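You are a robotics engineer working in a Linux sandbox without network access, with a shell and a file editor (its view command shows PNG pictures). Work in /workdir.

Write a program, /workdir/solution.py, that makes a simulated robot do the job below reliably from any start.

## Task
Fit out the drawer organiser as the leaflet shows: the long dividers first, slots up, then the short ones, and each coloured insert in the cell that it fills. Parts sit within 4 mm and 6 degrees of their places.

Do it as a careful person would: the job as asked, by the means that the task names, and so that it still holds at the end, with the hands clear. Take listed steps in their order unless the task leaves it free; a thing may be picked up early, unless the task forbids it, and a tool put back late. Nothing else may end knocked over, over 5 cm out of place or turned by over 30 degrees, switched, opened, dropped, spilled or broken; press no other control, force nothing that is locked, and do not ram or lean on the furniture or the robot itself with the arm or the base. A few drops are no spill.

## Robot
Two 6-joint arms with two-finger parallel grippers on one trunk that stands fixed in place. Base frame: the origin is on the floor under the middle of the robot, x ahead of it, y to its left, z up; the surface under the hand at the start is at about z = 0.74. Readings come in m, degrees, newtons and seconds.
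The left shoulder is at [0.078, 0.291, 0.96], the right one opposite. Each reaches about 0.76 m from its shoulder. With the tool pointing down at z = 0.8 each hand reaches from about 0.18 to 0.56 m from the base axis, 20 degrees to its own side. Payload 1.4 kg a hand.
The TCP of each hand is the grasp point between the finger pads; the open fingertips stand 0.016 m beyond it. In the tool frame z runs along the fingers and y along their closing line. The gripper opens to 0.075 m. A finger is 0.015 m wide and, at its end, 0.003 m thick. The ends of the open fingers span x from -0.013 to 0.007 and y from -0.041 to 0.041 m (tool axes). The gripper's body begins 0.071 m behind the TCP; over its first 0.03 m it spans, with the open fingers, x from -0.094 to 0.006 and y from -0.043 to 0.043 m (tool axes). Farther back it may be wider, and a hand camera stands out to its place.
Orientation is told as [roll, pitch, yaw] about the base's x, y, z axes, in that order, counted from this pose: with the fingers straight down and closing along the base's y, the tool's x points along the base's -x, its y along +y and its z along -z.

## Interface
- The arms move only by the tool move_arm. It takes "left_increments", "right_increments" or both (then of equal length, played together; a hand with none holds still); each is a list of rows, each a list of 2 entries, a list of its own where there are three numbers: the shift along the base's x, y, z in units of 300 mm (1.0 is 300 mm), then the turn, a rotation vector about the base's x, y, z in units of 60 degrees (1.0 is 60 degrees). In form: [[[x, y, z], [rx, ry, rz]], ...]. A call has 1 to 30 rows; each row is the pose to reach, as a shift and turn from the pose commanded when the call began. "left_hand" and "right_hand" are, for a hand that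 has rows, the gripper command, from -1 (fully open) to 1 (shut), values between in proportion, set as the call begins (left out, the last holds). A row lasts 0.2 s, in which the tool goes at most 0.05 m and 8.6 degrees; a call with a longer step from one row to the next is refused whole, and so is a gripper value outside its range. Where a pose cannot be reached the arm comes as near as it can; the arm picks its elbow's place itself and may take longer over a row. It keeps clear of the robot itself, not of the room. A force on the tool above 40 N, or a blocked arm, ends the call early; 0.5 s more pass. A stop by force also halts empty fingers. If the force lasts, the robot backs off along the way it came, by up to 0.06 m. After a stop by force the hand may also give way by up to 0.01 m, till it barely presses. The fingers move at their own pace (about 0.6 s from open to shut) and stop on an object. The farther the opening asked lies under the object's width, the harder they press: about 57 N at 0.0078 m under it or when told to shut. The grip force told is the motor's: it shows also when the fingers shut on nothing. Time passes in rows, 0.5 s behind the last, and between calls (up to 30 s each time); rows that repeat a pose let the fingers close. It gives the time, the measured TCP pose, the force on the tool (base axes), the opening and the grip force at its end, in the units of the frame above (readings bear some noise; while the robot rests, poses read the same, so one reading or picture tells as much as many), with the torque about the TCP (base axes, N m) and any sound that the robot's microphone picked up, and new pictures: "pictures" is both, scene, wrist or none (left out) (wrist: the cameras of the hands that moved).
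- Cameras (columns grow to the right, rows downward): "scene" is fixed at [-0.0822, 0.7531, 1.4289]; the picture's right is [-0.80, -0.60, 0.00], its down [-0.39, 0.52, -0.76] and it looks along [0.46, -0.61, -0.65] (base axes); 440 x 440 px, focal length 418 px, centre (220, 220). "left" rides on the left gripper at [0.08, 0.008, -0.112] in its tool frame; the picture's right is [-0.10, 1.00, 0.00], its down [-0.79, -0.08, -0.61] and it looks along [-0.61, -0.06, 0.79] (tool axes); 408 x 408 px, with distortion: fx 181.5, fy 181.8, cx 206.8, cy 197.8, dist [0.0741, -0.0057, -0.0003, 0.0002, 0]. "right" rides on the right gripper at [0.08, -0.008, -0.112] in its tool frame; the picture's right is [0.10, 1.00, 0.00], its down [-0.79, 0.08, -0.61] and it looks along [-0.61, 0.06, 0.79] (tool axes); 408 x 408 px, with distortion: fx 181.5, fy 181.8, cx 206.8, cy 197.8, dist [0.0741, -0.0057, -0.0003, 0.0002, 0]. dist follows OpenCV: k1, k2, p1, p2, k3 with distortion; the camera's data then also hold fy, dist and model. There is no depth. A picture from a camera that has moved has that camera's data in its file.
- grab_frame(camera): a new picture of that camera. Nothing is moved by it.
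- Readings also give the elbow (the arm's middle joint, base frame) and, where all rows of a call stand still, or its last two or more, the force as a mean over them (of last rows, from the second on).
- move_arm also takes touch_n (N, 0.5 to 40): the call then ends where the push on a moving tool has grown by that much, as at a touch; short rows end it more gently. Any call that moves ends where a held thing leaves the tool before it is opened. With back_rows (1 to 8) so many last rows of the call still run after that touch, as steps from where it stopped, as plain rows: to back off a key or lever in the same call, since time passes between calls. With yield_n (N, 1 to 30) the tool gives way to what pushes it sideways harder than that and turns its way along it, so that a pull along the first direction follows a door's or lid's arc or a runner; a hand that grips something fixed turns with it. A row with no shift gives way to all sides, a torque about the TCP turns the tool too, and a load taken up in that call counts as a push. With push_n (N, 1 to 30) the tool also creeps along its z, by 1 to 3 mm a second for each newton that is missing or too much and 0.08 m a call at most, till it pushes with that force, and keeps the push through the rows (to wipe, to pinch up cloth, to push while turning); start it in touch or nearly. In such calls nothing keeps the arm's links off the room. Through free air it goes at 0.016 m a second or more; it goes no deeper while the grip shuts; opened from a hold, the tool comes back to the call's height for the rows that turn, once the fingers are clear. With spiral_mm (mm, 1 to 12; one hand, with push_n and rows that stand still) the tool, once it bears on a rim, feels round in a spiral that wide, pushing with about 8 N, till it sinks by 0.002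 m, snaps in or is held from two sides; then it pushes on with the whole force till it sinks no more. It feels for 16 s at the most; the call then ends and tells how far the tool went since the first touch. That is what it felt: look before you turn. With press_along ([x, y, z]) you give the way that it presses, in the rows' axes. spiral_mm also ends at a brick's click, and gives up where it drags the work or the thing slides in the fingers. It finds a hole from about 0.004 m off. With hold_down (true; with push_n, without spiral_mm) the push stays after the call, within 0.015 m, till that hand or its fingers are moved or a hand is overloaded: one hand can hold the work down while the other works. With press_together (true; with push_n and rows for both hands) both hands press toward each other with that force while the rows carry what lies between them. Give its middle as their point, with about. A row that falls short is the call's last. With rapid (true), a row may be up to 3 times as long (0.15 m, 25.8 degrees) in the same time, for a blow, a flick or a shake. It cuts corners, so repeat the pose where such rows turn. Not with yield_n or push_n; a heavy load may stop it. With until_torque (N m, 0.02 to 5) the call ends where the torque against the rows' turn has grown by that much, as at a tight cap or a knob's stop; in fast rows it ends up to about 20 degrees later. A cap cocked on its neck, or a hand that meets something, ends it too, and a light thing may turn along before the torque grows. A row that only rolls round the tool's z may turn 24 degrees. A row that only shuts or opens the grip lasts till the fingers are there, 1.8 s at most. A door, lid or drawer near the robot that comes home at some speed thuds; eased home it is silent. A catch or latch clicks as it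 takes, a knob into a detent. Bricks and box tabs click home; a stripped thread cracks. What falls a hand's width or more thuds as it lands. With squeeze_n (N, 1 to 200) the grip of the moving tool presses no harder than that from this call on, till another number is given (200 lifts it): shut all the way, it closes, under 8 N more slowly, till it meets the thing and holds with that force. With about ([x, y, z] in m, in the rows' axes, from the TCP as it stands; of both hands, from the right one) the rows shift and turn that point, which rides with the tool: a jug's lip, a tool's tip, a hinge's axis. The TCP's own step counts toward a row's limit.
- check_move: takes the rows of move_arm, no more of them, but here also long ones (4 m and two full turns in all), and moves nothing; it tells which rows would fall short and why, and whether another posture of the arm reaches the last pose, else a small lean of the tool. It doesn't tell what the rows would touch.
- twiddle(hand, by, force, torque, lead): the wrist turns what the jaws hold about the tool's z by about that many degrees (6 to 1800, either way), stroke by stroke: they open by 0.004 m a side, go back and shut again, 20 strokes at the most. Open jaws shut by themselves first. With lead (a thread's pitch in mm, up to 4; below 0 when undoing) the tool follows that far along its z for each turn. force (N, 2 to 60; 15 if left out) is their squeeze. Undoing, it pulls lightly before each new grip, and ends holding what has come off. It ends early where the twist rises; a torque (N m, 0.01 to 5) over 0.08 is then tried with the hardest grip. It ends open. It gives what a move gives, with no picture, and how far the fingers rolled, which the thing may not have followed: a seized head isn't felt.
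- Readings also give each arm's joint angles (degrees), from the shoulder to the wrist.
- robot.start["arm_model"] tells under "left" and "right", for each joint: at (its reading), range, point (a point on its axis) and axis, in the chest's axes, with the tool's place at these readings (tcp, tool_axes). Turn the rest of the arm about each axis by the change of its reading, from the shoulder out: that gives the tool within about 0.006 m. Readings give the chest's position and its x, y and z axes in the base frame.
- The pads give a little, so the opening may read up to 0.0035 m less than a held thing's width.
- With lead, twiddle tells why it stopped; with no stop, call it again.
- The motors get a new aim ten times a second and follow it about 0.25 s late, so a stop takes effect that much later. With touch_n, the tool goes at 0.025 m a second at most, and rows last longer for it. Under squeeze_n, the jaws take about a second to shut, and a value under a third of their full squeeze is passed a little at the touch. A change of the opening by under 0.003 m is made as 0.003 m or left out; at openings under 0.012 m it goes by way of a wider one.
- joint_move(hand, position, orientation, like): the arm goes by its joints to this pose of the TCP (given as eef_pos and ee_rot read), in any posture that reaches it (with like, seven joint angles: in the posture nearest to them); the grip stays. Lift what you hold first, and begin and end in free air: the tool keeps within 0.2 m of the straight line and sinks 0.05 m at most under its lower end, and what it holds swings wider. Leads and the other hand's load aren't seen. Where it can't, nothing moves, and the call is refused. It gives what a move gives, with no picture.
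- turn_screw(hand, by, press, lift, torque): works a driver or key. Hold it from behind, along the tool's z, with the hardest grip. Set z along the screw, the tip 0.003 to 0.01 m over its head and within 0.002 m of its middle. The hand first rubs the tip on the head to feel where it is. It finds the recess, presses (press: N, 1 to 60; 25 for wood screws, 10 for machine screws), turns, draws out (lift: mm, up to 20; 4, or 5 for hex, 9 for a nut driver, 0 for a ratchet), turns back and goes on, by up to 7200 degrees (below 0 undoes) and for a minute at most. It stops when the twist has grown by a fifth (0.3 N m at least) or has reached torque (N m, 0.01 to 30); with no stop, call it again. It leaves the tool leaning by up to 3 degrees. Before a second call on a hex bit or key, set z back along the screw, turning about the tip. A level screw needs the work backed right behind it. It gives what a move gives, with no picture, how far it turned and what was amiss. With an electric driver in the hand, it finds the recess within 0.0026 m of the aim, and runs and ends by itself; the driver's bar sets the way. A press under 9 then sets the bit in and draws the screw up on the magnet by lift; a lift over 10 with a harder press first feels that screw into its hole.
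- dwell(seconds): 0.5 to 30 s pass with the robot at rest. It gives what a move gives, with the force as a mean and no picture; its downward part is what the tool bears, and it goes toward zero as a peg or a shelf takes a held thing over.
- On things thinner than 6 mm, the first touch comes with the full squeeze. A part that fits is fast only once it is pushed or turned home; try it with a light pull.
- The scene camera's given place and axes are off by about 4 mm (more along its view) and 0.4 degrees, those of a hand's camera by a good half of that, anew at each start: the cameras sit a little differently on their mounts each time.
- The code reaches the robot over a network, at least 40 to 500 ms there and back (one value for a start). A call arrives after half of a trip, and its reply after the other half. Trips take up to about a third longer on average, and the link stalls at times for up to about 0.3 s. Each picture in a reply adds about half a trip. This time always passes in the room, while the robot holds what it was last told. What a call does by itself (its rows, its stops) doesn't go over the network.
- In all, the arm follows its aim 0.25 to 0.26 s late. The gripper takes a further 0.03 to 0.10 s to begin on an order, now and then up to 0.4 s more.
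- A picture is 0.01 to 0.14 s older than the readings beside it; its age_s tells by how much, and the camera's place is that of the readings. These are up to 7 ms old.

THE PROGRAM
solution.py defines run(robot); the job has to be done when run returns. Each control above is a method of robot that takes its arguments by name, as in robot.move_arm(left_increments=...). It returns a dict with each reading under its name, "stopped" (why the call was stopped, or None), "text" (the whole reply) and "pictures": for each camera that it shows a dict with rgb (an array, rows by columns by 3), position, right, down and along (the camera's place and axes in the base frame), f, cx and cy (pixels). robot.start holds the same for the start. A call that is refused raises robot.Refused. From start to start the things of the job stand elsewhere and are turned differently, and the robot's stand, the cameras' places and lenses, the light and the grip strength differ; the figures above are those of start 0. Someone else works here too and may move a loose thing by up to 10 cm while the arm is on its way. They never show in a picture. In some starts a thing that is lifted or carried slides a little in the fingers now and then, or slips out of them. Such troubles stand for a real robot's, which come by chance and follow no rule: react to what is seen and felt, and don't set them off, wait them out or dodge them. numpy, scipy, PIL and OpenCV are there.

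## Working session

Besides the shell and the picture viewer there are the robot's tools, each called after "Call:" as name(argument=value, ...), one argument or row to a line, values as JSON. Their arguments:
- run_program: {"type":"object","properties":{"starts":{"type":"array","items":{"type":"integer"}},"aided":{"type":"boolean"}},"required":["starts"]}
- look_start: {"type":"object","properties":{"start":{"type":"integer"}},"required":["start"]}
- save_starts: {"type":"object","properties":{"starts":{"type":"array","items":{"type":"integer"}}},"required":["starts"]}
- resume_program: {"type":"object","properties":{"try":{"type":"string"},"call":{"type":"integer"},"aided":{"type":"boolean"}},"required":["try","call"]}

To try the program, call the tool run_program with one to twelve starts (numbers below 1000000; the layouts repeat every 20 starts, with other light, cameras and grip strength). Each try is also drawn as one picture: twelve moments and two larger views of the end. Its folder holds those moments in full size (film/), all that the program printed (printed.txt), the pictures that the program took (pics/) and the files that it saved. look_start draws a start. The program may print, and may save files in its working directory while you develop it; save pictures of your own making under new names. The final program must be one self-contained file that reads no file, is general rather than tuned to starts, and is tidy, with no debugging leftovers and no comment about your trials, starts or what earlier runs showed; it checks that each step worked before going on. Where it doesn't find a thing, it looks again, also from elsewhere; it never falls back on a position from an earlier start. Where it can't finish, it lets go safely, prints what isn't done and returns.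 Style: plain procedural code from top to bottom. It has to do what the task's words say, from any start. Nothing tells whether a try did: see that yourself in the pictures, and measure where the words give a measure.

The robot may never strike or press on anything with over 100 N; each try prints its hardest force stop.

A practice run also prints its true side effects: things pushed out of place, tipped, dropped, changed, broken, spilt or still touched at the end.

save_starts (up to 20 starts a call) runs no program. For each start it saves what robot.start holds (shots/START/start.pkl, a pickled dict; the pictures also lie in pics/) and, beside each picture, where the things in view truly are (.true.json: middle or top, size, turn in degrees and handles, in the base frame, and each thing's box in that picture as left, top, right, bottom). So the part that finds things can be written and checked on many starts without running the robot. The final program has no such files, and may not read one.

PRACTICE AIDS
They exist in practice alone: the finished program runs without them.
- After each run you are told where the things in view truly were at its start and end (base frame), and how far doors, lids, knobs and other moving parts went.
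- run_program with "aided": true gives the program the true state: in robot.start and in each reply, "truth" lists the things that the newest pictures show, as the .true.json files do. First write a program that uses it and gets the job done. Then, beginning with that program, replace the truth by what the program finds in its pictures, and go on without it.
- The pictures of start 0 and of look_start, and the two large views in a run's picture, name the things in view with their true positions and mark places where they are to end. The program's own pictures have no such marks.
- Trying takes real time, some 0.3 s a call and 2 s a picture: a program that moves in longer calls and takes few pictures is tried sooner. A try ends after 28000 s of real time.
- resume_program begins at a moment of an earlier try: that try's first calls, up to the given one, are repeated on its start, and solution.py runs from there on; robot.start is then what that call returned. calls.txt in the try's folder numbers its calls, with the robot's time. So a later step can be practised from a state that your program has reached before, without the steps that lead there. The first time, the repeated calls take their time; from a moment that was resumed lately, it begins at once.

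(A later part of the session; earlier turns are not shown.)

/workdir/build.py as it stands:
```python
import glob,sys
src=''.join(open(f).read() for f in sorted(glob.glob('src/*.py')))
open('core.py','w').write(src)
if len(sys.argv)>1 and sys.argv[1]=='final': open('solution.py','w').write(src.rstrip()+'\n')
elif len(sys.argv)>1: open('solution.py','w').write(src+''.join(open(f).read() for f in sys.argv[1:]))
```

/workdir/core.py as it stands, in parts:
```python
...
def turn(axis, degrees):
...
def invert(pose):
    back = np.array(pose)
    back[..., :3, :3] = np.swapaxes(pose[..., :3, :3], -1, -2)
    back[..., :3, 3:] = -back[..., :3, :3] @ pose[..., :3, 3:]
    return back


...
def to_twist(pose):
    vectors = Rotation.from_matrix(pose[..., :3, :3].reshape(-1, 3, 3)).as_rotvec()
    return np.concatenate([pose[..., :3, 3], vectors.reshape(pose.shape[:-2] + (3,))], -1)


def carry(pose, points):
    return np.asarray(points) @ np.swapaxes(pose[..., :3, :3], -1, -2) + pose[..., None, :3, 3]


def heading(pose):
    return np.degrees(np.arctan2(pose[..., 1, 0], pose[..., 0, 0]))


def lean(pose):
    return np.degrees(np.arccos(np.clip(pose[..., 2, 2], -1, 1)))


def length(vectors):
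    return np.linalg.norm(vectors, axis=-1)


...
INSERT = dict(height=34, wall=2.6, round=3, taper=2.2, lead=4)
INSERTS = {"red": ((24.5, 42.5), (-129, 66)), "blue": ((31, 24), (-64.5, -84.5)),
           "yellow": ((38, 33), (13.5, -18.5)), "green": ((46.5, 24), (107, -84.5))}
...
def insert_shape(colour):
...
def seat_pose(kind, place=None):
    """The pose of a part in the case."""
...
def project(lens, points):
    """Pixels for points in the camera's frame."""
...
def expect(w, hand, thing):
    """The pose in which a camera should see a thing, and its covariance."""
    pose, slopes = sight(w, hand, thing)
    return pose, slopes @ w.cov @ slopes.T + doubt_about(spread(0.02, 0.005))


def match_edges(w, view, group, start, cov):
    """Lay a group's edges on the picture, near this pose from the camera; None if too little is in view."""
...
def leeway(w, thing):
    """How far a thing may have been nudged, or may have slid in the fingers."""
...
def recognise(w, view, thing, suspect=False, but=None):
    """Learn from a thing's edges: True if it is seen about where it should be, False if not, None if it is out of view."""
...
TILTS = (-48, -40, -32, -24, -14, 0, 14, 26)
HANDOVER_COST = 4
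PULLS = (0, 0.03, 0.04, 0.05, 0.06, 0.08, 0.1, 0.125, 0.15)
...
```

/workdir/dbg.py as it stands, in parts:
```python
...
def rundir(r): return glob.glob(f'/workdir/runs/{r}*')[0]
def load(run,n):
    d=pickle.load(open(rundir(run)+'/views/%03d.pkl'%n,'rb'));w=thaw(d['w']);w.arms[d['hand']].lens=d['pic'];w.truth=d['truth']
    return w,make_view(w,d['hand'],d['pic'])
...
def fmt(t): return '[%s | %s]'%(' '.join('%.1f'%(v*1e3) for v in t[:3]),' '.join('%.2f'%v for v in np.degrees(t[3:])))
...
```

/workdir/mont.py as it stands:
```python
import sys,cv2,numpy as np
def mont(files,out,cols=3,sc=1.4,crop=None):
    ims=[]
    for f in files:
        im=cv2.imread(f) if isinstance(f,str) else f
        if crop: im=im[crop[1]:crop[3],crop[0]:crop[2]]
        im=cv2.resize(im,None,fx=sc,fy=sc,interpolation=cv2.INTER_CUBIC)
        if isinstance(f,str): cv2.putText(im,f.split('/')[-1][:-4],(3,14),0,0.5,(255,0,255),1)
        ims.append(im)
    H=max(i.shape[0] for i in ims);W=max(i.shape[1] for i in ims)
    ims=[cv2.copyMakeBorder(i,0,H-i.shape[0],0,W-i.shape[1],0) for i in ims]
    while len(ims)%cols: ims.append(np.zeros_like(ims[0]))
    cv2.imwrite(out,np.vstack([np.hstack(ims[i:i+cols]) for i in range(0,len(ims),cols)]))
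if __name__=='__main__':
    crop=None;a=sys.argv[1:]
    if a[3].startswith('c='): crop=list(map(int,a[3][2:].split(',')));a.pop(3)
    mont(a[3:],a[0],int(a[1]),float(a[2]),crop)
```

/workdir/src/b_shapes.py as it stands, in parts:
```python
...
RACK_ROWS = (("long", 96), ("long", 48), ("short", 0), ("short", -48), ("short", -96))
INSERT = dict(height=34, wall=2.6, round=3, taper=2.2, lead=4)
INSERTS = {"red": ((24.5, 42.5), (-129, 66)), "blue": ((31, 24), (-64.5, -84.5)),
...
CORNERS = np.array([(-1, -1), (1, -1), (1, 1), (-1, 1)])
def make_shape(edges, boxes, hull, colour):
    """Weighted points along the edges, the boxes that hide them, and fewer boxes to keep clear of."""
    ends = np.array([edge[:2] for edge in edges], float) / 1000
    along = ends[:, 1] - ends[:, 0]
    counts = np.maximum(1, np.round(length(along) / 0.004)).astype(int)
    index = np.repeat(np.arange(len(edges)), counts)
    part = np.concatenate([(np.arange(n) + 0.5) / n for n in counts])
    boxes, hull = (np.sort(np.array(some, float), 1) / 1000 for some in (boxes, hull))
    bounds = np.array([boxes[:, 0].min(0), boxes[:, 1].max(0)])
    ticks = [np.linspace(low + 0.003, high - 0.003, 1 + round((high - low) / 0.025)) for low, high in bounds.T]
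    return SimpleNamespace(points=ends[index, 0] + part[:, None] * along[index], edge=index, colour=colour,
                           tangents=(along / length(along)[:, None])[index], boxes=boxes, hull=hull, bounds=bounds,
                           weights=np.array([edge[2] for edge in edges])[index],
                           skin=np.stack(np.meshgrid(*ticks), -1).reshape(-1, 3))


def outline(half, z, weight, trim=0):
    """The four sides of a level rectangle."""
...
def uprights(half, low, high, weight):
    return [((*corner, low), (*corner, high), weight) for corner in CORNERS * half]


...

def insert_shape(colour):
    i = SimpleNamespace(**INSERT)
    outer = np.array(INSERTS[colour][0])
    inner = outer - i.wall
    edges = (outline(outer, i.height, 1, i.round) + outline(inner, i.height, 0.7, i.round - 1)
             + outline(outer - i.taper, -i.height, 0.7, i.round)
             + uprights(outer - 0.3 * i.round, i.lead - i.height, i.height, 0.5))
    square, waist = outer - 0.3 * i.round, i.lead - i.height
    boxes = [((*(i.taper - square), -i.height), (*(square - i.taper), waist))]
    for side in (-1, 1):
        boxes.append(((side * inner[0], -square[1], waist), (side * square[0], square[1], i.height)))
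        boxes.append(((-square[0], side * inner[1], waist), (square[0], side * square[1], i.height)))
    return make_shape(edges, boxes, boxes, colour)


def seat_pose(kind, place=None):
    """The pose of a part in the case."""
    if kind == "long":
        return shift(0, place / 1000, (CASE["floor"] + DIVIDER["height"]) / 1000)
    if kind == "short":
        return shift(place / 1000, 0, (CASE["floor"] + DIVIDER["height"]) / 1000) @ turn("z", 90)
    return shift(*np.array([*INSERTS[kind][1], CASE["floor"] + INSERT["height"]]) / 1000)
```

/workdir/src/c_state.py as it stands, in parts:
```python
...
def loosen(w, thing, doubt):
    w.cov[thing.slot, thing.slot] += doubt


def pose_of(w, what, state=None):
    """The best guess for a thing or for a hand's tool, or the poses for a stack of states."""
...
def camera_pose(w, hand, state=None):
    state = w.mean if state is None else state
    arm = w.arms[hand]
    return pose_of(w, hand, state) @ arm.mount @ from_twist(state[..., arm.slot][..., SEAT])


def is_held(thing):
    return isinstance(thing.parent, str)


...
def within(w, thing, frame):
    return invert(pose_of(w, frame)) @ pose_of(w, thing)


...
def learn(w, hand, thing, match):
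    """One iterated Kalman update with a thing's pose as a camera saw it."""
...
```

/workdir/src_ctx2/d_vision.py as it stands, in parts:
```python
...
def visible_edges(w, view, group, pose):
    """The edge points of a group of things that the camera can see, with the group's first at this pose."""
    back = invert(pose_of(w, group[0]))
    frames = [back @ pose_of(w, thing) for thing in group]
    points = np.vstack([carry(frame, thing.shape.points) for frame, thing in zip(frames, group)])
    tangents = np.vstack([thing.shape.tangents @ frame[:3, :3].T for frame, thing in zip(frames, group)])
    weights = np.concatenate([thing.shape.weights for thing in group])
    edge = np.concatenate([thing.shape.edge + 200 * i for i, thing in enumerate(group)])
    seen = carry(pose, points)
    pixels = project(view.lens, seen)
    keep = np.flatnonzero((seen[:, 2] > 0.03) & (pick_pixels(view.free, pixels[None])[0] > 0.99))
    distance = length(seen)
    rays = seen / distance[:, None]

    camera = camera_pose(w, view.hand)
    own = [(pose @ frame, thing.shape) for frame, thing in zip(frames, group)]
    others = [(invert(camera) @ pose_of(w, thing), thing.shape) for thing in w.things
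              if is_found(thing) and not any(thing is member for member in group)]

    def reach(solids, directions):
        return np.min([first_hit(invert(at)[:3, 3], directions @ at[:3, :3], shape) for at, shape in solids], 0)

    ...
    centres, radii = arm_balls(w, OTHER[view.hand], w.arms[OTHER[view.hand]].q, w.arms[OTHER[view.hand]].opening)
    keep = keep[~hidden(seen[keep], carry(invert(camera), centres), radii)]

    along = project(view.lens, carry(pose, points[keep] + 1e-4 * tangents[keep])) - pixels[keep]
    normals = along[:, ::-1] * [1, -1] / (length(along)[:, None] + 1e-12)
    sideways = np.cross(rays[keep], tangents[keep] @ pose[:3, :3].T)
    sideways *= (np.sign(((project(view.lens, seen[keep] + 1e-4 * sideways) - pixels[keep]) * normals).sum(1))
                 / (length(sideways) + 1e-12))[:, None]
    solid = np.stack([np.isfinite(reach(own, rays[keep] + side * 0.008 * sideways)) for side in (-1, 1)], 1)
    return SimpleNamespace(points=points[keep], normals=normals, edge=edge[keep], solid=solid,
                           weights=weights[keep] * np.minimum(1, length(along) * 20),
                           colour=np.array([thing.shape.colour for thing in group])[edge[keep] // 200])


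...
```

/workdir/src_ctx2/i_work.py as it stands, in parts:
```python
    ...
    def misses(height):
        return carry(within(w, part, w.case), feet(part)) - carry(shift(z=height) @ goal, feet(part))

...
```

```bash
cd /workdir && cat > summ.py <<'EOF'
import sys,glob,re
# python3 summ.py RUN [starts] : one line per start
for d in sorted(glob.glob(f'runs/{sys.argv[1]}_start*'),key=lambda d:int(d.split('start')[1])):
    if sys.argv[2:] and d.split('start')[1] not in sys.argv[2:]: continue
    out=[];cur=None;ns=0;last=None
    for l in open(d+'/log.txt'):
        m=re.match(r' *(\d+) +(.*)',l)
        if not m:
            if 'Error' in l or 'Refused' in l or 'Trouble' in l: out.append('!!'+l.strip()[:90])
            continue
        n,t=m.groups();a=t.split()
        if not a: continue
        if a[0]=='LOWER': cur=[a[1][0]+a[1][-1]+a[2][0].upper(),0,0,n];up=True
        elif a[0]=='feet' and cur and a[1]=='move':
            z=(float(a[4])+float(a[8]))/2
            if z>74 and not up: up=True
            if z<67 and up: up=False;cur[1]+=1
            if z<50.5 and last is not None and last>=50.5: cur[2]+=1
            last=z
        elif a[0]=='LOWERED': out.append('%s%s'%(cur[0],'' if cur[1]<=1 else '(%d/%d@%s)'%tuple(cur[1:])));cur=None
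        elif a[0]=='HANDOVER': out.append('>')
        elif a[0]=='DRAGGED': out.append('drag%.0f'%(float(a[1])*1e3))
        elif a[0]=='TROUBLE':
            s='[%s%s]'%('%s %d/%d '%tuple(cur[:3]) if cur else '',re.sub('the |arm |part |hand ','',t[8:].split('{')[0])[:70].strip());cur=None
            if not out or out[-1].split('@')[0]!=s: out.append(s+'@'+n)
        elif a[0]=='NOT': ns+=1
        elif a[0]=='real': out.append('| %s calls, %ss, ns%d'%(n,a[2],ns))
    print(d.split('/')[1],' '.join(out))
EOF
python3 summ.py 016; grep -A14 Traceback runs/016_start0/log.txt | cut -c1-140 | tail -9; awk '/LOWER blue/{f=1} f' runs/016_start3/log.txt | grep -v -e learn -e snap | head -42 | cut -c1-140
```

```text
016_start0 > !!raise Refused(got["refused"]) !!Refused: row 13 steps farther than a row can; nothing moved | 40 calls, 96s, ns0
016_start1 l0L > l1R s2L [s3L 0/0 : left was stopped: stopped in row 5 (left hand): held thing left tool]@187 [: no way to take short]@195 | 261 calls, 350s, ns0
016_start2 drag60 > l1R l0L > s2R > s3R > s4R rdR beR(2/2@401) beR ywR gnR drag44 | 569 calls, 836s, ns6
016_start3 > l1R(4/2@63) l0L s2L s3L > s4R rdR [beR 8/7 : blue does not go in]@410 [: no way to bring blue to its place]@413 | 442 calls, 651s, ns2
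016_start4 l0L > l1R s4L s2L(3/2@150) s3L(2/1@213) rdR(3/3@278) beR(6/5@352) ywR(2/2@462) gnR(4/4@506) | 567 calls, 842s, ns7
016_start5 > l0R l1L > s3R(4/4@187) s4L > s2R rdR(2/3@369) beR(2/2@428) [ywR 5/0 : yellow does not go in]@571 [: no way to bring yellow to its place]@574 | 601 calls, 1025s, ns1
    DEV.calls+=1;rep=getattr(s.r,k)(**a);s.take(rep)
                     ~~~~~~~~~~~~~~^^^^^
           ~~~~~~~~~~~~^^
Refused: row 13 steps farther than a row can; nothing moved

308 LOWER blue right 0,-22,30/179:-14 [-64.5 -84.5]
311   feet seen l -4.6 3.7 77.6 | -3.7 2.5 76.0
312   feet move -0.9 0.8 69.6 | -1.0 0.9 69.2 F [-2.1, -4.4, -1.7] lead [ 0.4  0.4 -0.3  0.5  0.9 -0.2]
313   feet move -0.6 -1.1 62.3 | -0.7 -1.0 62.0 F [0.9, 1.5, 2.2] lead [ 0.3  0.2  0.4 -0.6  1.   0.4]
314   feet seen r 3.1 -3.4 61.1 | 2.7 -2.9 62.4
315   feet seen l 0.6 -2.0 61.7 | 0.7 -2.1 61.6
316   feet move 0.1 -2.4 57.4 | -0.2 -2.1 57.8 F [0.0, -1.1, 1.2] lead [ 0.   0.8 -0.4 -0.1  0.6 -0.5]
317   feet move 0.1 -0.5 53.6 | -0.0 -0.4 53.8 F [-1.4, -0.9, 1.1] lead [-0.4  0.6 -0.3 -0.5 -0.4 -0.3]
318   feet seen r 2.7 -1.4 52.0 | 2.1 -0.9 56.0
319   feet seen l -1.1 -0.2 53.9 | -1.1 -0.3 53.6
320   feet move -0.4 0.5 50.0 | -0.3 0.4 49.9 F [2.8, 3.8, 9.2] lead [-0.2  1.4  1.5 -2.3 -0.4 -0.2]
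321   feet seen r 3.1 -0.6 47.9 | 2.7 -0.3 52.0
322   feet seen l -0.7 -0.0 50.3 | -0.7 0.0 49.9
323   feet move 0.2 0.5 75.8 | 0.2 0.5 75.7 F [-0.7, -0.4, -3.3] lead [-0.2 -1.3 -0.4  0.5 -0.4 -0.2]
324   feet move -0.7 -0.5 72.2 | -0.8 -0.4 72.2 F [0.6, -0.4, 1.4] lead [ 0.2  0.6  0.7 -0.8 -0.4 -0.3]
325   feet move -0.3 -0.9 63.5 | -0.4 -0.8 63.5 F [0.9, 0.2, 1.4] lead [ 0.2  0.6  0.4 -0.5 -0.4 -0.3]
326   feet seen r 2.8 -1.7 61.1 | 2.2 -1.0 63.8
327   feet seen l -0.6 -1.3 63.1 | -0.6 -1.3 63.1
328   feet move 2.8 0.5 57.1 | 2.8 0.5 57.2 F [-0.2, 0.9, 1.0] lead [-0.1  0.5  0.2 -0.6 -0.3 -0.2]
329   feet move 0.2 -0.4 51.8 | 0.1 -0.3 51.9 F [2.5, 1.5, 1.1] lead [ 0.2  0.4  0.1 -0.4 -0.4  0.4]
330   feet seen r 4.3 -1.8 49.3 | 3.6 -1.2 53.5
331   feet seen l -0.1 -1.0 50.9 | -0.2 -0.9 51.1
332   feet move -0.3 -0.9 49.3 | -0.4 -0.8 49.5 F [3.3, 2.5, 8.6] lead [ 0.2  1.1  1.4 -2.3 -0.4  0.3]
333   feet seen r 3.6 -1.6 47.7 | 3.1 -1.1 51.9
334   feet seen l -0.7 -1.0 50.1 | -0.8 -0.9 49.8
335   feet move -0.1 -2.1 75.6 | -0.3 -1.8 75.5 F [-0.6, -1.2, -3.6] lead [ 0.1 -1.2 -0.6  0.5 -0.3  0.3]
337   feet seen l 1.3 -2.9 74.8 | 1.0 -2.5 74.8
338   feet move -0.9 -1.0 73.2 | -1.1 -0.8 73.0 F [0.6, 0.0, 1.7] lead [ 0.1  0.6  0.5 -0.9  0.9  0.4]
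339   feet move -0.8 0.5 65.2 | -0.8 0.6 65.1 F [0.0, -0.2, 0.1] lead [-0.1  0.3  1.1 -1.3  0.9  0.4]
340   feet seen r 2.5 -0.5 63.2 | 2.0 -0.0 67.3
341   feet seen l -0.4 -1.6 65.0 | -0.9 -0.9 64.6
342   feet move -0.1 0.1 56.8 | -0.2 0.2 57.1 F [3.1, 4.5, 0.1] lead [ 0.1 -1.3  0.8 -0.9  0.8  0.4]
343   feet move -0.8 -2.3 53.2 | -1.0 -2.0 53.3 F [2.5, 1.6, -0.2] lead [-0.  -0.8  0.1 -0.4 -0.5  0.2]
344   feet seen r 2.1 -2.4 52.7 | 1.8 -2.1 54.5
345   feet seen l -1.0 -2.4 53.9 | -1.3 -1.9 53.6
346   feet move -5.2 0.2 50.2 | -5.6 0.7 49.3 F [2.2, 2.2, 5.6] lead [ 0.   1.3  1.1 -1.1 -0.3  0.2]
347   feet seen r -2.5 -0.4 49.6 | -3.0 0.2 50.4
348   feet seen l -5.4 -0.2 51.1 | -6.0 0.5 50.3
349   feet move -2.6 -1.2 75.7 | -3.1 -0.5 75.0 F [0.5, -0.2, -3.7] lead [ 0.1 -1.  -1.2  0.7 -0.2  0.4]
350   feet move -0.5 -1.2 74.3 | -0.7 -0.9 74.1 F [-2.2, -2.3, 0.2] lead [-0.2  0.9 -0.4  0.2  1.   0.4]
351   feet move 0.1 1.2 64.0 | 0.0 1.2 64.2 F [-0.1, -0.8, 3.5] lead [-0.1  0.8  0.3 -0.5  0.6  0.4]
352   feet seen r 2.7 -0.3 62.7 | 2.6 -0.3 64.3
```

```bash
cd /workdir && grep -E '^(318|319|321|322) ' runs/016_start3/log.txt | cut -c1-120; a=$(grep -E '^321 snap' runs/016_start3/log.txt | awk '{print $3}'); python3 dbg.py 016_start3 2 $a $((a+1)) ${a}r $((a+1))r; python3 -c "
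import cv2;a=cv2.imread('v/a.png');print(a.shape)"
```

```text
318 snap 126 right t=490 cam [31.8 -5.7 95.5]
318     learn case q0.63 n448 s1 [0.6 0.1 -0.1 | -0.00 -0.06 -0.04]
318     learn rack q0.79 n61 s2 [-0.2 -0.0 -0.3 | -0.05 0.01 0.01]
318     learn blue q0.58 n66 s2 [0.6 -0.6 -0.0 | -0.06 -3.78 0.33]
318   feet seen r 2.7 -1.4 52.0 | 2.1 -0.9 56.0
319 snap 127 left t=490 cam [44.3 28.7 96.1]
319     learn case q0.69 n838 s4 [-0.1 -0.0 -0.1 | -0.01 0.02 0.00]
319     learn blue q0.71 n94 s3 [-1.0 0.7 -0.1 | 0.33 4.28 -0.57]
319   feet seen l -1.1 -0.2 53.9 | -1.1 -0.3 53.6
321 snap 128 right t=493 cam [31.8 -5.8 95.1]
321     learn case q0.65 n446 s1 [0.1 0.4 0.3 | 0.07 -0.01 0.01]
321     learn rack q0.76 n56 s2 [-0.2 -0.0 -0.2 | -0.04 0.00 0.01]
321     learn blue q0.56 n66 s2 [0.9 -0.5 0.0 | -0.10 -4.23 0.44]
321   feet seen r 3.1 -0.6 47.9 | 2.7 -0.3 52.0
322 snap 129 left t=493 cam [44.4 28.7 96.1]
322     learn case q0.64 n834 s3 [-0.1 0.0 -0.0 | -0.01 0.02 0.00]
322     learn blue q0.71 n94 s2 [-1.1 0.5 0.3 | -0.11 4.15 -0.29]
322   feet seen l -0.7 -0.0 50.3 | -0.7 0.0 49.9
(1120, 1632, 3)
```

View /workdir/v/a.png

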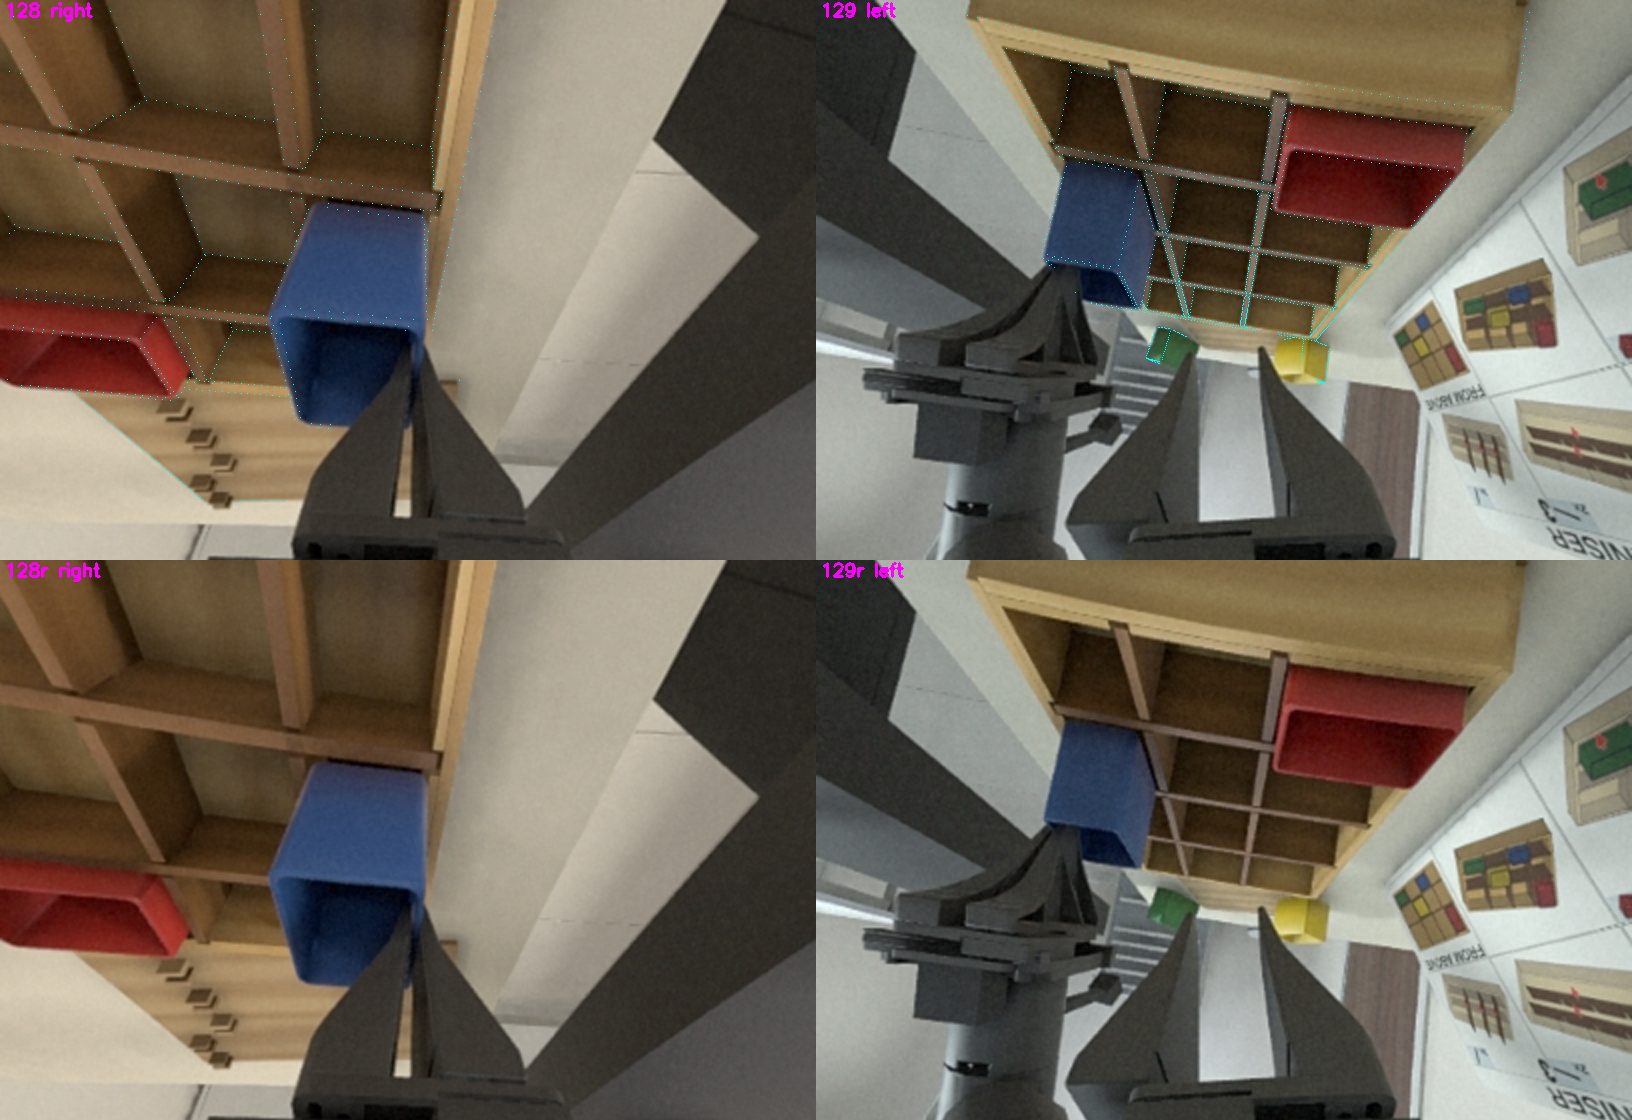

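```bash
cd /workdir && cat > t10.py <<'EOF'
from dbg import *
run=sys.argv[1];col=sys.argv[2];ims=[]
for n in map(int,sys.argv[3:]):
    w,v=load(run,n);p=w.kinds[col][0];tr=w.truth.get(col+' insert');print(n,v.hand,[(t['centre'],t['tilt']) for t in tr or []])
    recognise(w,v,w.case)
    s,cov=expect(w,v.hand,p)
    for c in (cov,cov+leeway(w,p)):
        m=match_edges(w,v,[p],s,c);P=invert(pose_of(w,w.case))@camera_pose(w,v.hand)@m.pose
        print('  q%.2f merit %.1f'%(m.quality,m.merit),fmt(to_twist(invert(seat_pose(col))@P)) if abs(heading(P))<90 else fmt(to_twist(invert(seat_pose(col)@turn('z',180))@P)),'sd',fmt(np.sqrt(np.diag(np.linalg.inv(m.information+1e-3*np.eye(6))))))
        e=m.edges
        print('    ',' '.join('%d:%d/%.2f/%.1f'%(k,(e.edge==k).sum(),(m.trust/e.weights)[e.edge==k].mean(),m.misses[e.edge==k].mean()) for k in np.unique(e.edge)))
        px=project(v.lens,carry(m.pose,e.points));c0=px.mean(0).astype(int)-[60,65];c0=np.clip(c0,0,280)
        im=cv2.resize((255*(v.lens['rgb'][c0[1]:c0[1]+130,c0[0]:c0[0]+120,::-1]/255.)**.6).astype(np.uint8),None,fx=3.4,fy=3.4,interpolation=cv2.INTER_CUBIC)
        for x,y in (px-c0+.5)*3.4-.5: cv2.circle(im,(round(x),round(y)),1,(0,255,255),-1)
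        ims.append(im)
mont(ims,'v/a.png',4,1)
EOF
python3 t10.py 016_start3 blue 128 129
```

```text
128 right [([0.331, 0.043, 0.832], 2)]
  q0.47 merit 15.2 [-0.8 0.2 50.1 | 0.21 0.34 -0.12] sd [0.3 0.4 0.4 | 0.48 0.20 0.57]
     1:10/0.49/0.0 2:14/0.94/1.1 3:3/0.98/1.9 5:10/0.98/0.1 6:13/0.67/-0.6 7:3/0.98/0.1 9:9/0.37/0.4 13:16/0.88/-0.1 14:16/0.75/0.2
  q0.56 merit 20.5 [0.6 -0.6 49.8 | 0.15 -3.81 0.34] sd [0.3 0.3 0.3 | 0.63 0.17 0.51]
     1:10/0.98/0.2 2:14/0.94/-0.0 3:3/0.98/-0.0 5:8/0.48/0.4 6:13/0.67/-0.0 7:3/0.98/-1.6 9:9/0.98/-0.0 13:16/0.82/0.2 14:16/0.74/0.1
129 left [([0.331, 0.043, 0.832], 2)]
  q0.51 merit 24.9 [0.4 -0.5 49.6 | 0.05 -3.74 0.39] sd [0.8 0.4 0.5 | 0.36 0.46 0.52]
     0:3/0.96/-0.0 1:9/0.99/0.7 2:14/0.73/0.7 3:10/0.45/0.5 4:3/0.90/0.0 5:10/0.99/0.0 6:13/0.94/0.2 7:10/0.72/0.8 10:13/0.98/-0.2 11:9/0.88/-0.1 12:16/0.98/0.1 14:16/0.87/-0.0 15:16/0.46/0.2
  q0.71 merit 43.3 [-0.5 -0.0 50.1 | 0.06 0.37 0.05] sd [0.6 0.3 0.4 | 0.25 0.26 0.35]
     0:3/0.94/0.2 1:10/0.99/0.1 2:14/0.91/0.9 3:10/0.98/0.2 4:3/0.68/-0.2 5:10/0.99/-0.5 6:13/0.94/-0.2 7:10/0.98/-0.7 10:13/0.98/-0.1 11:9/0.85/-0.1 12:16/0.99/0.0 14:16/0.87/-0.1 15:16/0.42/0.4
```

View /workdir/v/a.png

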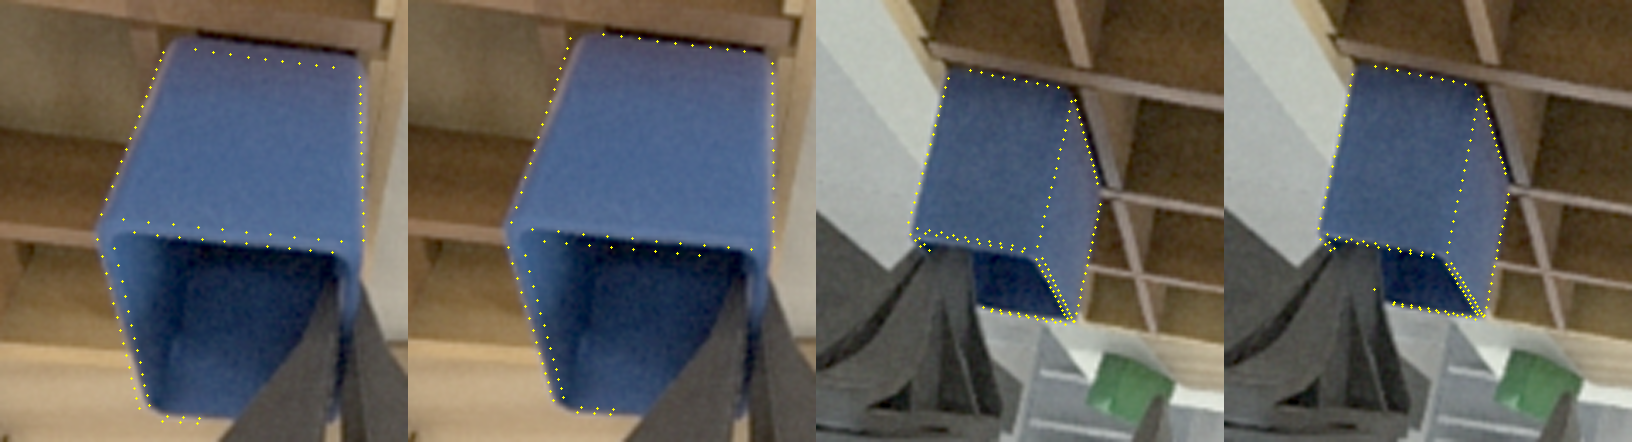

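```bash
cd /workdir && python3 - <<'EOF'
def sub(p,a,b,n=1):
    s=open(p).read();assert s.count(a)>=1,(p,a);open(p,'w').write(s.replace(a,b))
sub('src/d_vision.py','''    solid = np.stack([np.isfinite(reach(own, rays[keep] + side * 0.008 * sideways)) for side in (-1, 1)], 1)
    return SimpleNamespace(points=points[keep], normals=normals, edge=edge[keep], solid=solid,
                           weights=weights[keep] * np.minimum(1, length(along) * 20),
''','''    beside = np.stack([reach(own, rays[keep] + side * 0.008 * sideways) for side in (-1, 1)], 1)
    faint = (beside.max(1) < distance[keep] + 0.012) & (group[0].name in INSERTS)
    return SimpleNamespace(points=points[keep], normals=normals, edge=edge[keep], solid=np.isfinite(beside),
                           weights=weights[keep] * np.minimum(1, length(along) * 20) * np.where(faint, CREASE, 1),
''')
sub('src/d_vision.py','PALM =','CREASE = 0.3\nPALM =')
EOF
python3 build.py; cat > t11.py <<'EOF'
from dbg import *
import re,copy,dbg
pairs=[]
for s in (2,3,4,5):
    run=f'016_start{s}';col=None;L=open(rundir(run)+'/log.txt').read().split('\n');sn=[]
    for l in L:
        a=l.split()
        if len(a)>2 and a[1]=='LOWER': col=a[2] if a[2] in INSERTS else None
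        if len(a)>2 and a[1] in('LOWERED','TROUBLE'): col=None
        if col and len(a)>2 and a[1]=='snap': sn.append((int(a[0]),int(a[2]),a[3],col))
    pp=[(run,a[3],a[1]) for a,b in zip(sn,sn[1:]) if b[0]==a[0]+1 and a[2]=='right' and b[2]=='left']
    pairs+=pp[::max(1,len(pp)//9)]
data=[]
for run,col,n in pairs:
    w,v=load(run,n);w2,v2=load(run,n+1);p=w.kinds[col][0]
    if not is_held(p): continue
    recognise(w,v,w.case);recognise(w,v2,w.case);tr=w.truth.get(col+' insert')
    if tr and tr[0]['centre'][2]>.82: data.append((run,col,n,w,v,v2,tr[0]))
print(len(data))
def trial(name,verbose=False):
    out=[]
    for run,col,n,w,v,v2,tr in data:
        p=w.kinds[col][0];p.shape=insert_shape(col);m0,c0=w.mean.copy(),w.cov.copy();r=[]
        for vv in (v,v2):
            w.mean,w.cov=m0.copy(),c0.copy();s,cov=expect(w,vv.hand,p);m=max((match_edges(w,vv,[p],s,cov+k*leeway(w,p)) for k in (1,.3)),key=lambda m:m.merit if m else -99)
            if m is None: break
            loosen(w,p,leeway(w,p));learn(w,vv.hand,p,m);r.append((m.quality,within(w,p,w.case)))
        w.mean,w.cov=m0,c0
        if len(r)<2: continue
        d=(carry(invert(r[0][1])@r[1][1],[[0,0,-.034]])[0]-[0,0,-.034])*1e3
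        out.append([r[0][0],r[1][0],*d,lean(r[0][1])-tr['tilt'],lean(r[1][1])-tr['tilt']])
        if verbose: print(run[-1],col,n,np.round(out[-1],1),tr['tilt'])
    out=np.array(out);print(name,'q',out[:,:2].mean(0),'rms',np.sqrt((out[:,2:]**2).mean(0)),'med',np.median(np.abs(out[:,2:]),0),flush=True)
if __name__=='__main__':
  for cr in (1,.3,.1):
    core.CREASE=cr
    for taper in (2.2,1,0.01):
        core.INSERT['taper']=taper;trial((cr,taper))
EOF
python3 t11.py
```

```text
35
(1, 2.2) q [0.608 0.61 ] rms [2.382 3.099 5.182 0.955 1.221] med [1.295 0.707 1.102 0.646 0.831]
(1, 1) q [0.602 0.61 ] rms [1.475 3.074 5.309 0.784 1.039] med [0.814 0.868 1.265 0.41  0.568]
(1, 0.01) q [0.593 0.595] rms [1.658 3.302 5.581 0.749 1.114] med [0.929 1.05  1.597 0.503 0.555]
(0.3, 2.2) q [0.64  0.623] rms [2.228 3.068 5.181 0.891 1.349] med [0.973 0.742 1.081 0.574 0.791]
(0.3, 1) q [0.63  0.624] rms [1.082 3.022 5.237 0.661 1.31 ] med [0.571 0.733 1.262 0.399 0.546]
(0.3, 0.01) q [0.62  0.606] rms [1.544 3.641 5.634 0.645 1.485] med [0.994 1.032 1.319 0.451 0.574]
(0.1, 2.2) q [0.651 0.628] rms [2.237 2.574 5.069 0.916 1.322] med [1.096 0.709 1.146 0.579 0.834]
(0.1, 1) q [0.642 0.629] rms [1.076 2.705 5.038 0.7   1.106] med [0.504 0.798 1.23  0.382 0.522]
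(0.1, 0.01) q [0.633 0.61 ] rms [1.515 3.689 5.696 0.695 1.568] med [0.95  1.033 1.724 0.453 0.606]
```

```bash
cd /workdir && cat > t12.py <<'EOF'
from t11 import *
core.CREASE=.25;core.INSERT['taper']=1.1;trial('x',True)
EOF
python3 t12.py;  awk '/LOWER yellow/{f=1} f' runs/016_start5/log.txt | grep -v -e 'learn [cr]' | head -30 | cut -c1-130
```

```text
35
2 red 148 [ 0.8  0.6 -0.5  0.2  0.1  0.2  0.3] 0
2 red 152 [0.8 0.6 0.2 7.8 1.2 0.6 3.5] 0
2 blue 161 [ 0.6  0.6 -0.8  0.2 -0.9 -0.6  1. ] 1
2 blue 165 [ 0.6  0.6  0.2  0.4 -0.3 -0.2 -1.2] 4
2 blue 169 [ 0.6  0.7  0.1  0.1 -1.9 -0.1 -2.5] 3
2 blue 182 [ 0.7  0.6 -2.7  0.1  2.7  2.2 -0.3] 1
2 yellow 195 [ 0.8  0.6 -0.7 -1.7 -0.2  0.4 -0.1] 1
2 green 209 [ 0.8  0.5  1.2  0.1  0.5 -0.7 -0.3] 1
2 green 213 [ 0.7  0.6  1.9 -0.7  1.1 -0.5 -0.5] 1
2 green 217 [ 0.8  0.6  0.6 -0.3 -0.1 -0.6 -0.2] 1
3 red 111 [ 0.6  0.6  1.2 -0.  -1.1 -0.2 -0.3] 1
3 blue 128 [ 0.6  0.7 -0.1 -0.5  1.  -0.6 -1.5] 2
3 blue 134 [ 0.6  0.7 -0.9 -0.5  1.4 -0.3 -1.4] 2
3 blue 141 [ 0.7  0.5 -0.9  0.5  2.2  0.3  0.5] 0
3 blue 147 [ 0.7  0.6 -0.3 -0.3  2.4 -1.1 -1.5] 2
3 blue 154 [ 0.7  0.7 -1.9 -1.1  0.6 -0.4 -1.6] 2
3 blue 161 [ 0.7  0.8 -2.2  0.3 -0.2 -0.4 -0.4] 1
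3 blue 167 [ 0.8  0.8  0.   0.6  1.2  0.2 -0.7] 1
4 red 118 [ 0.6  0.7 -0.3 -2.   1.3  0.2 -0.5] 1
4 red 143 [0.6 0.7 0.1 6.2 3.4 1.7 4.5] 1
4 blue 160 [ 0.7  0.7  2.2 -0.7  3.8  0.3 -0.9] 2
4 blue 173 [ 0.6  0.8 -0.9 -0.3  1.2 -0.2 -0.7] 1
4 blue 186 [ 0.6  0.7 -1.6  0.5 -1.7 -0.6 -0.6] 2
4 yellow 205 [ 0.7  0.8 -2.1  1.5 -0.5 -0.2  0.1] 1
4 green 234 [ 0.7  0.7  2.5  0.8 -1.  -0.2 -1. ] 2
4 green 247 [ 0.5  0.7  0.2 -0.6 -0.1 -0.  -1.8] 2
5 red 154 [ 0.6  0.6  0.2  2.6  0.8  0.5 -0.4] 1
5 red 162 [ 0.6  0.7 -0.4  1.6 -0.9  2.   0. ] 2
5 red 171 [ 0.7  0.6  0.9  0.9 -2.7  1.4 -0.6] 1
5 blue 185 [ 0.7  0.6 -0.1  1.2  1.  -0.9  0.2] 2
5 yellow 208 [ 0.4  0.5 -1.2  7.9 14.  -0.1  0. ] 1
5 yellow 217 [ 0.4  0.4 -1.4  4.  12.5  0.8 -1.1] 2
5 yellow 226 [ 0.5  0.6 -0.4  7.8 13.7 -0.4 -1.1] 5
5 yellow 235 [ 0.4  0.5 -0.3  1.6 11.3  0.6  0.4] 1
5 yellow 243 [ 0.4  0.5 -1.7  7.5 14.2 -0.6 -0.3] 1
x q [0.639 0.626] rms [1.223 3.04  5.189 0.767 1.325] med [0.823 0.652 1.155 0.41  0.581]
474 LOWER yellow right -36,6,30/-89:-22 [ 13.5 -18.5]
478 snap 201 left t=830 cam [41.2 17.2 95.1]
478     learn yellow q0.43 n104 s7 [-0.0 13.5 12.1 | 0.53 0.43 -0.49]
478   feet seen l -1.3 15.7 88.2 | -0.7 15.0 88.5
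479   feet move -0.5 1.8 68.7 | -0.8 2.3 68.9 F [0.0, 1.1, 2.0] lead [-0.3  0.7  0.1 -0.5 -0.4 -0.1]
480   feet move -1.6 0.1 61.8 | -1.6 0.1 61.7 F [0.3, 0.4, 1.9] lead [-0.1  0.4  0.4 -0.7  0.4  0.4]
481 snap 202 right t=836 cam [32.4 -5.9 93.4]
481     learn yellow q0.47 n93 s7 [-0.5 -12.3 -14.8 | -0.60 0.14 0.14]
481   feet seen r -0.6 -12.4 47.4 | -1.1 -11.8 46.4
482 snap 203 left t=836 cam [41.2 17.3 95. ]
482     learn yellow q0.48 n120 s10 [-1.2 9.7 16.6 | 0.28 0.84 -0.93]
482   feet seen l -2.7 -1.8 64.3 | -2.2 -2.5 62.5
483   feet move -4.5 -0.5 57.9 | -4.2 -0.8 57.5 F [5.0, 3.8, 0.0] lead [-0.  -0.6  0.1 -0.7 -0.6 -0. ]
484   feet move -0.7 -2.2 57.0 | -0.4 -2.6 57.0 F [1.6, -0.9, 3.5] lead [ 0.4  0.9  0.4 -0.7 -0.6  0.4]
485 snap 204 right t=842 cam [32.4 -6.  92.6]
485     learn yellow q0.53 n91 s5 [0.3 -8.1 -14.7 | -0.84 -0.26 -0.19]
485   feet seen r 0.5 -11.2 42.6 | 0.9 -11.6 41.8
486 snap 205 left t=842 cam [41.2 17.2 95.1]
486     learn yellow q0.48 n117 s5 [-0.8 7.3 15.0 | 0.82 0.23 -0.06]
486   feet seen l 0.1 -1.8 57.1 | 0.9 -2.6 57.0
487   feet move -1.5 1.5 71.4 | -0.6 0.4 71.7 F [-0.4, -0.2, -3.4] lead [ 0.2 -1.2 -0.9  0.7 -0.4  0.1]
488   feet move -1.8 1.3 69.2 | -1.7 1.1 69.1 F [1.4, 0.0, -0.2] lead [ 0.2 -0.7  0.2 -0.9 -0.7 -0.2]
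489   feet move -0.5 1.0 63.5 | -0.4 1.0 63.8 F [-1.5, -0.9, 1.7] lead [ 0.2  0.6  0.5 -1.2 -0.5 -0.2]
490 snap 206 right t=850 cam [32.2 -6.1 93.4]
490     learn yellow q0.49 n91 s4 [0.7 -7.2 -14.8 | -0.54 -0.05 -0.03]
490   feet seen r 0.6 -7.5 48.9 | 0.4 -7.2 48.2
491 snap 207 left t=850 cam [41.1 17.2 94.9]
491     learn yellow q0.45 n118 s4 [-1.0 5.6 13.5 | 0.90 -0.11 -0.11]
491   feet seen l -0.3 -1.1 61.8 | -0.4 -1.0 62.3
492   feet move -1.0 1.0 57.3 | -0.8 0.9 57.4 F [4.3, 1.9, 0.3] lead [ 0.3 -1.   0.6 -1.3  0.3  0.3]
```

```bash
cd /workdir && python3 - <<'EOF'
def sub(p,a,b,n=1):
    s=open(p).read();assert s.count(a)>=1,(p,a);open(p,'w').write(s.replace(a,b))
p='src/b_shapes.py'
sub(p,'''    """Weighted points along the edges, the boxes that hide them, and fewer boxes to keep clear of."""
''','''    """Weighted points along the edges, the boxes that hide them, and fewer boxes to keep clear of.

    A rounded edge is given by the axis of its rounding and by the bulge from there to its crest.
    """
    bulges = np.array([edge[3] if len(edge) > 3 else (0, 0, 0) for edge in edges]) / 1000
''')
sub(p,'weights=np.array([edge[2] for edge in edges])[index],','weights=np.array([edge[2] for edge in edges])[index], bulges=bulges[index],')
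s=open(p).read();a=s.index('def insert_shape');b=s.index('def seat_pose')
s=s[:a]+'''def insert_shape(colour):
    i = SimpleNamespace(**INSERT)
    outer = np.array(INSERTS[colour][0]) + i.grow
    inner, square, waist = outer - i.wall, outer - 0.3 * i.round, i.foot - i.height
    edges = outline(outer, i.height, 1, i.round) + outline(inner, i.height, 1, i.round - 1)
    edges += [(*edge, i.foot * np.array([*way, -1]) / np.sqrt(2))
              for edge, way in zip(outline(outer - i.foot, waist, 1, 1), ((0, -1), (1, 0), (0, 1), (-1, 0)))]
    edges += [(*edge, i.round * np.array([*way, 0]) / np.sqrt(2))
              for edge, way in zip(uprights(outer - i.round, waist, i.height, 0.7), CORNERS)]
    boxes = [((*(0.6 * i.foot - outer), -i.height), (*(outer - 0.6 * i.foot), waist))]
    for side in (-1, 1):
        boxes.append(((side * inner[0], -square[1], waist), (side * square[0], square[1], i.height)))
        boxes.append(((-square[0], side * inner[1], waist), (square[0], side * square[1], i.height)))
    return make_shape(edges, boxes, boxes, colour)


'''+s[b:]
s=s.replace('INSERT = dict(height=34, wall=2.6, round=3, taper=2.2, lead=4)','INSERT = dict(height=34, wall=2.6, round=4, foot=3.5, grow=0)')
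open(p,'w').write(s)
sub('src/d_vision.py','''    seen = carry(pose, points)
    pixels = project(view.lens, seen)
    keep =''','''    bulges = np.vstack([thing.shape.bulges @ frame[:3, :3].T for frame, thing in zip(frames, group)])
    across = np.cross(points - invert(pose)[:3, 3], tangents)
    across *= (length(bulges) * np.sign((across * bulges).sum(1)) / (length(across) + 1e-12))[:, None]
    points += np.where(((across * bulges).sum(1) > 0.68 * length(bulges) ** 2)[:, None], across, bulges)
    seen = carry(pose, points)
    pixels = project(view.lens, seen)
    keep =''')
sub('src/d_vision.py','CREASE = 0.3','CREASE = 0.25')
EOF
python3 build.py; cat > t12.py <<'EOF'
from t11 import *
data[:]=[d for d in data if not(d[0][-1]=='5' and d[1]=='yellow')]
def joint(name):
    out=[]
    for run,col,n,w,v,v2,tr in data:
        p=w.kinds[col][0];p.shape=insert_shape(col);m0,c0=w.mean.copy(),w.cov.copy();best=None
        for k in (.3,.1):
            w.mean,w.cov=m0.copy(),c0.copy();loosen(w,p,k*leeway(w,p));r=[]
            for vv in (v,v2):
                m=match_edges(w,vv,[p],*expect(w,vv.hand,p));learn(w,vv.hand,p,m);r+=[m.quality,m.surprise]
            r.append(lean(within(w,p,w.case))-tr['tilt'])
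            if best is None or r[0]+r[2]>best[0]+best[2]: best=r
        w.mean,w.cov=m0,c0;out.append(best)
    out=np.array(out);print(name,out.mean(0),'tilt rms %.2f'%np.sqrt((out[:,4]**2).mean()),flush=True)
base=dict(core.INSERT)
if __name__=='__main__':
  joint('base')
  for k,vs in eval(sys.argv[1]):
    for x in vs:
        core.INSERT.update(base);core.INSERT[k]=x;joint((k,x))
EOF
python3 t12.py "[('round',(2,3,5,6.5)),('foot',(.5,2,5,7))]" > o1.txt & python3 t12.py "[('wall',(2,3,3.5)),('grow',(-.4,.4)),('height',(33.5,34.5))]" > o2.txt; wait; cat o1.txt o2.txt
```

```text
35
base [ 0.627  2.456  0.539  2.629 -0.306] tilt rms 0.54
('round', 2) [0.59  3.369 0.494 2.447 0.089] tilt rms 0.90
('round', 3) [0.621 3.127 0.527 1.991 0.132] tilt rms 0.93
('round', 5) [ 0.622  2.537  0.537  2.846 -0.302] tilt rms 0.54
('round', 6.5) [ 0.622  2.697  0.464  3.144 -0.245] tilt rms 0.81
('foot', 0.5) [ 0.622  2.521  0.496  2.675 -0.226] tilt rms 0.68
('foot', 2) [ 0.636  2.396  0.54   2.975 -0.259] tilt rms 0.59
('foot', 5) [0.624 3.229 0.511 2.067 0.046] tilt rms 0.64
('foot', 7) [ 0.604  3.18   0.495  1.493 -0.004] tilt rms 0.76
35
base [ 0.627  2.456  0.539  2.629 -0.306] tilt rms 0.54
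('wall', 2) [ 0.601  2.49   0.518  1.898 -0.271] tilt rms 0.64
('wall', 3) [ 0.625  2.451  0.53   2.426 -0.208] tilt rms 0.59
('wall', 3.5) [ 0.605  2.915  0.512  2.002 -0.236] tilt rms 0.58
('grow', -0.4) [ 0.642  2.696  0.505  1.909 -0.257] tilt rms 0.57
('grow', 0.4) [0.608 2.803 0.478 2.651 0.003] tilt rms 0.77
('height', 33.5) [0.618 2.834 0.514 1.86  0.122] tilt rms 0.80
('height', 34.5) [ 0.638  2.554  0.547  3.288 -0.278] tilt rms 0.59
```

```bash
cd /workdir && cat > t13.py <<'EOF'
from t12 import *
core.INSERT['foot']=3;ims=[]
for run,col,n,w,v,v2,tr in [data[i] for i in (0,6,10,13)]:
    p=w.kinds[col][0];p.shape=insert_shape(col);loosen(w,p,.3*leeway(w,p));ms=[]
    for vv in (v,v2):
        m=match_edges(w,vv,[p],*expect(w,vv.hand,p));learn(w,vv.hand,p,m);e=m.edges
        print(n,'q%.2f'%m.quality,' '.join('%d:%d/%.1f/%.1f'%(k,e.weights[e.edge==k].sum(),(m.trust/e.weights)[e.edge==k].mean(),m.misses[e.edge==k].mean()) for k in np.unique(e.edge)))
        px=project(vv.lens,carry(m.pose,e.points));S=int(np.ptp(px,axis=0).max())+16;c0=np.clip((px.min(0)+px.max(0)).astype(int)//2-S//2,0,408-S)
        im=cv2.resize((255*(vv.lens['rgb'][c0[1]:c0[1]+S,c0[0]:c0[0]+S,::-1]/255.)**.7).astype(np.uint8),(400,400),interpolation=cv2.INTER_CUBIC)
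        for (x,y),k in zip((px-c0+.5)*400/S-.5,e.weights): cv2.circle(im,(round(x),round(y)),1,(255,255,255) if k>.4 else (0,0,0),-1)
        ims.append(im)
mont(ims,'v/a.png',4,1)
EOF
python3 t13.py
```

```text
35
148 q0.74 2:2/0.7/0.2 3:19/1.0/0.1 6:8/1.0/-0.0 7:10/0.9/-0.7 10:10/0.9/0.0 14:9/0.9/-0.6 15:11/0.9/0.4
148 q0.54 0:2/0.9/-0.0 1:11/0.9/0.1 2:6/0.4/0.1 3:19/0.9/-0.2 4:9/1.0/0.2 5:11/0.7/-0.9 6:6/0.5/0.1 7:18/0.9/0.3 8:10/0.1/-0.2 12:10/0.5/0.0 13:11/0.8/0.8
195 q0.78 0:16/1.0/0.5 1:11/0.9/0.3 3:6/0.9/0.0 4:15/1.0/-0.0 5:10/0.9/-0.1 7:6/0.9/-0.1 9:14/1.0/-0.0 10:16/0.9/-0.0 13:11/0.9/0.1 14:8/0.8/-0.7 15:5/0.3/-0.1
195 q0.60 0:4/0.7/-0.4 1:13/0.8/0.1 2:8/0.9/1.5 3:14/0.8/-0.2 4:16/1.0/-0.2 5:13/0.9/-0.3 6:9/0.8/-0.0 7:14/0.8/-0.1 8:17/1.0/-0.6 12:11/0.8/1.1 13:11/0.9/0.2
111 q0.49 0:2/0.8/0.0 1:18/1.0/0.3 2:2/0.6/0.7 4:2/0.8/-0.4 5:17/1.0/-1.6 6:9/0.8/0.1 10:10/1.0/0.0 11:19/0.4/0.7 12:4/0.1/-0.1 14:11/1.0/0.3 15:10/0.8/-0.4
111 q0.51 0:10/1.0/0.1 1:4/0.7/-0.4 2:3/0.8/0.0 3:11/0.9/1.3 4:9/1.0/-1.5 5:17/1.0/-0.3 6:8/1.0/0.1 7:11/0.9/-0.7 9:19/0.4/-0.7 10:10/0.9/-0.3 13:11/0.8/0.1 14:3/0.5/0.5 15:11/0.9/0.5
141 q0.76 1:2/0.5/-0.2 2:14/1.0/-0.0 3:3/1.0/0.0 5:9/1.0/0.1 6:3/0.6/0.5 7:2/1.0/-1.6 8:3/0.7/-0.7 9:10/1.0/0.0 13:11/0.8/-0.0 14:11/0.8/-0.1
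141 q0.37 0:2/0.7/0.5 1:2/1.0/0.1 2:6/0.7/-0.4 3:9/0.6/1.0 4:2/1.0/0.7 6:6/0.5/-1.5 7:7/1.0/0.6 8:14/1.0/0.9 11:10/0.5/0.2 12:2/0.7/0.0 13:11/0.9/0.6 15:11/0.6/0.4
```

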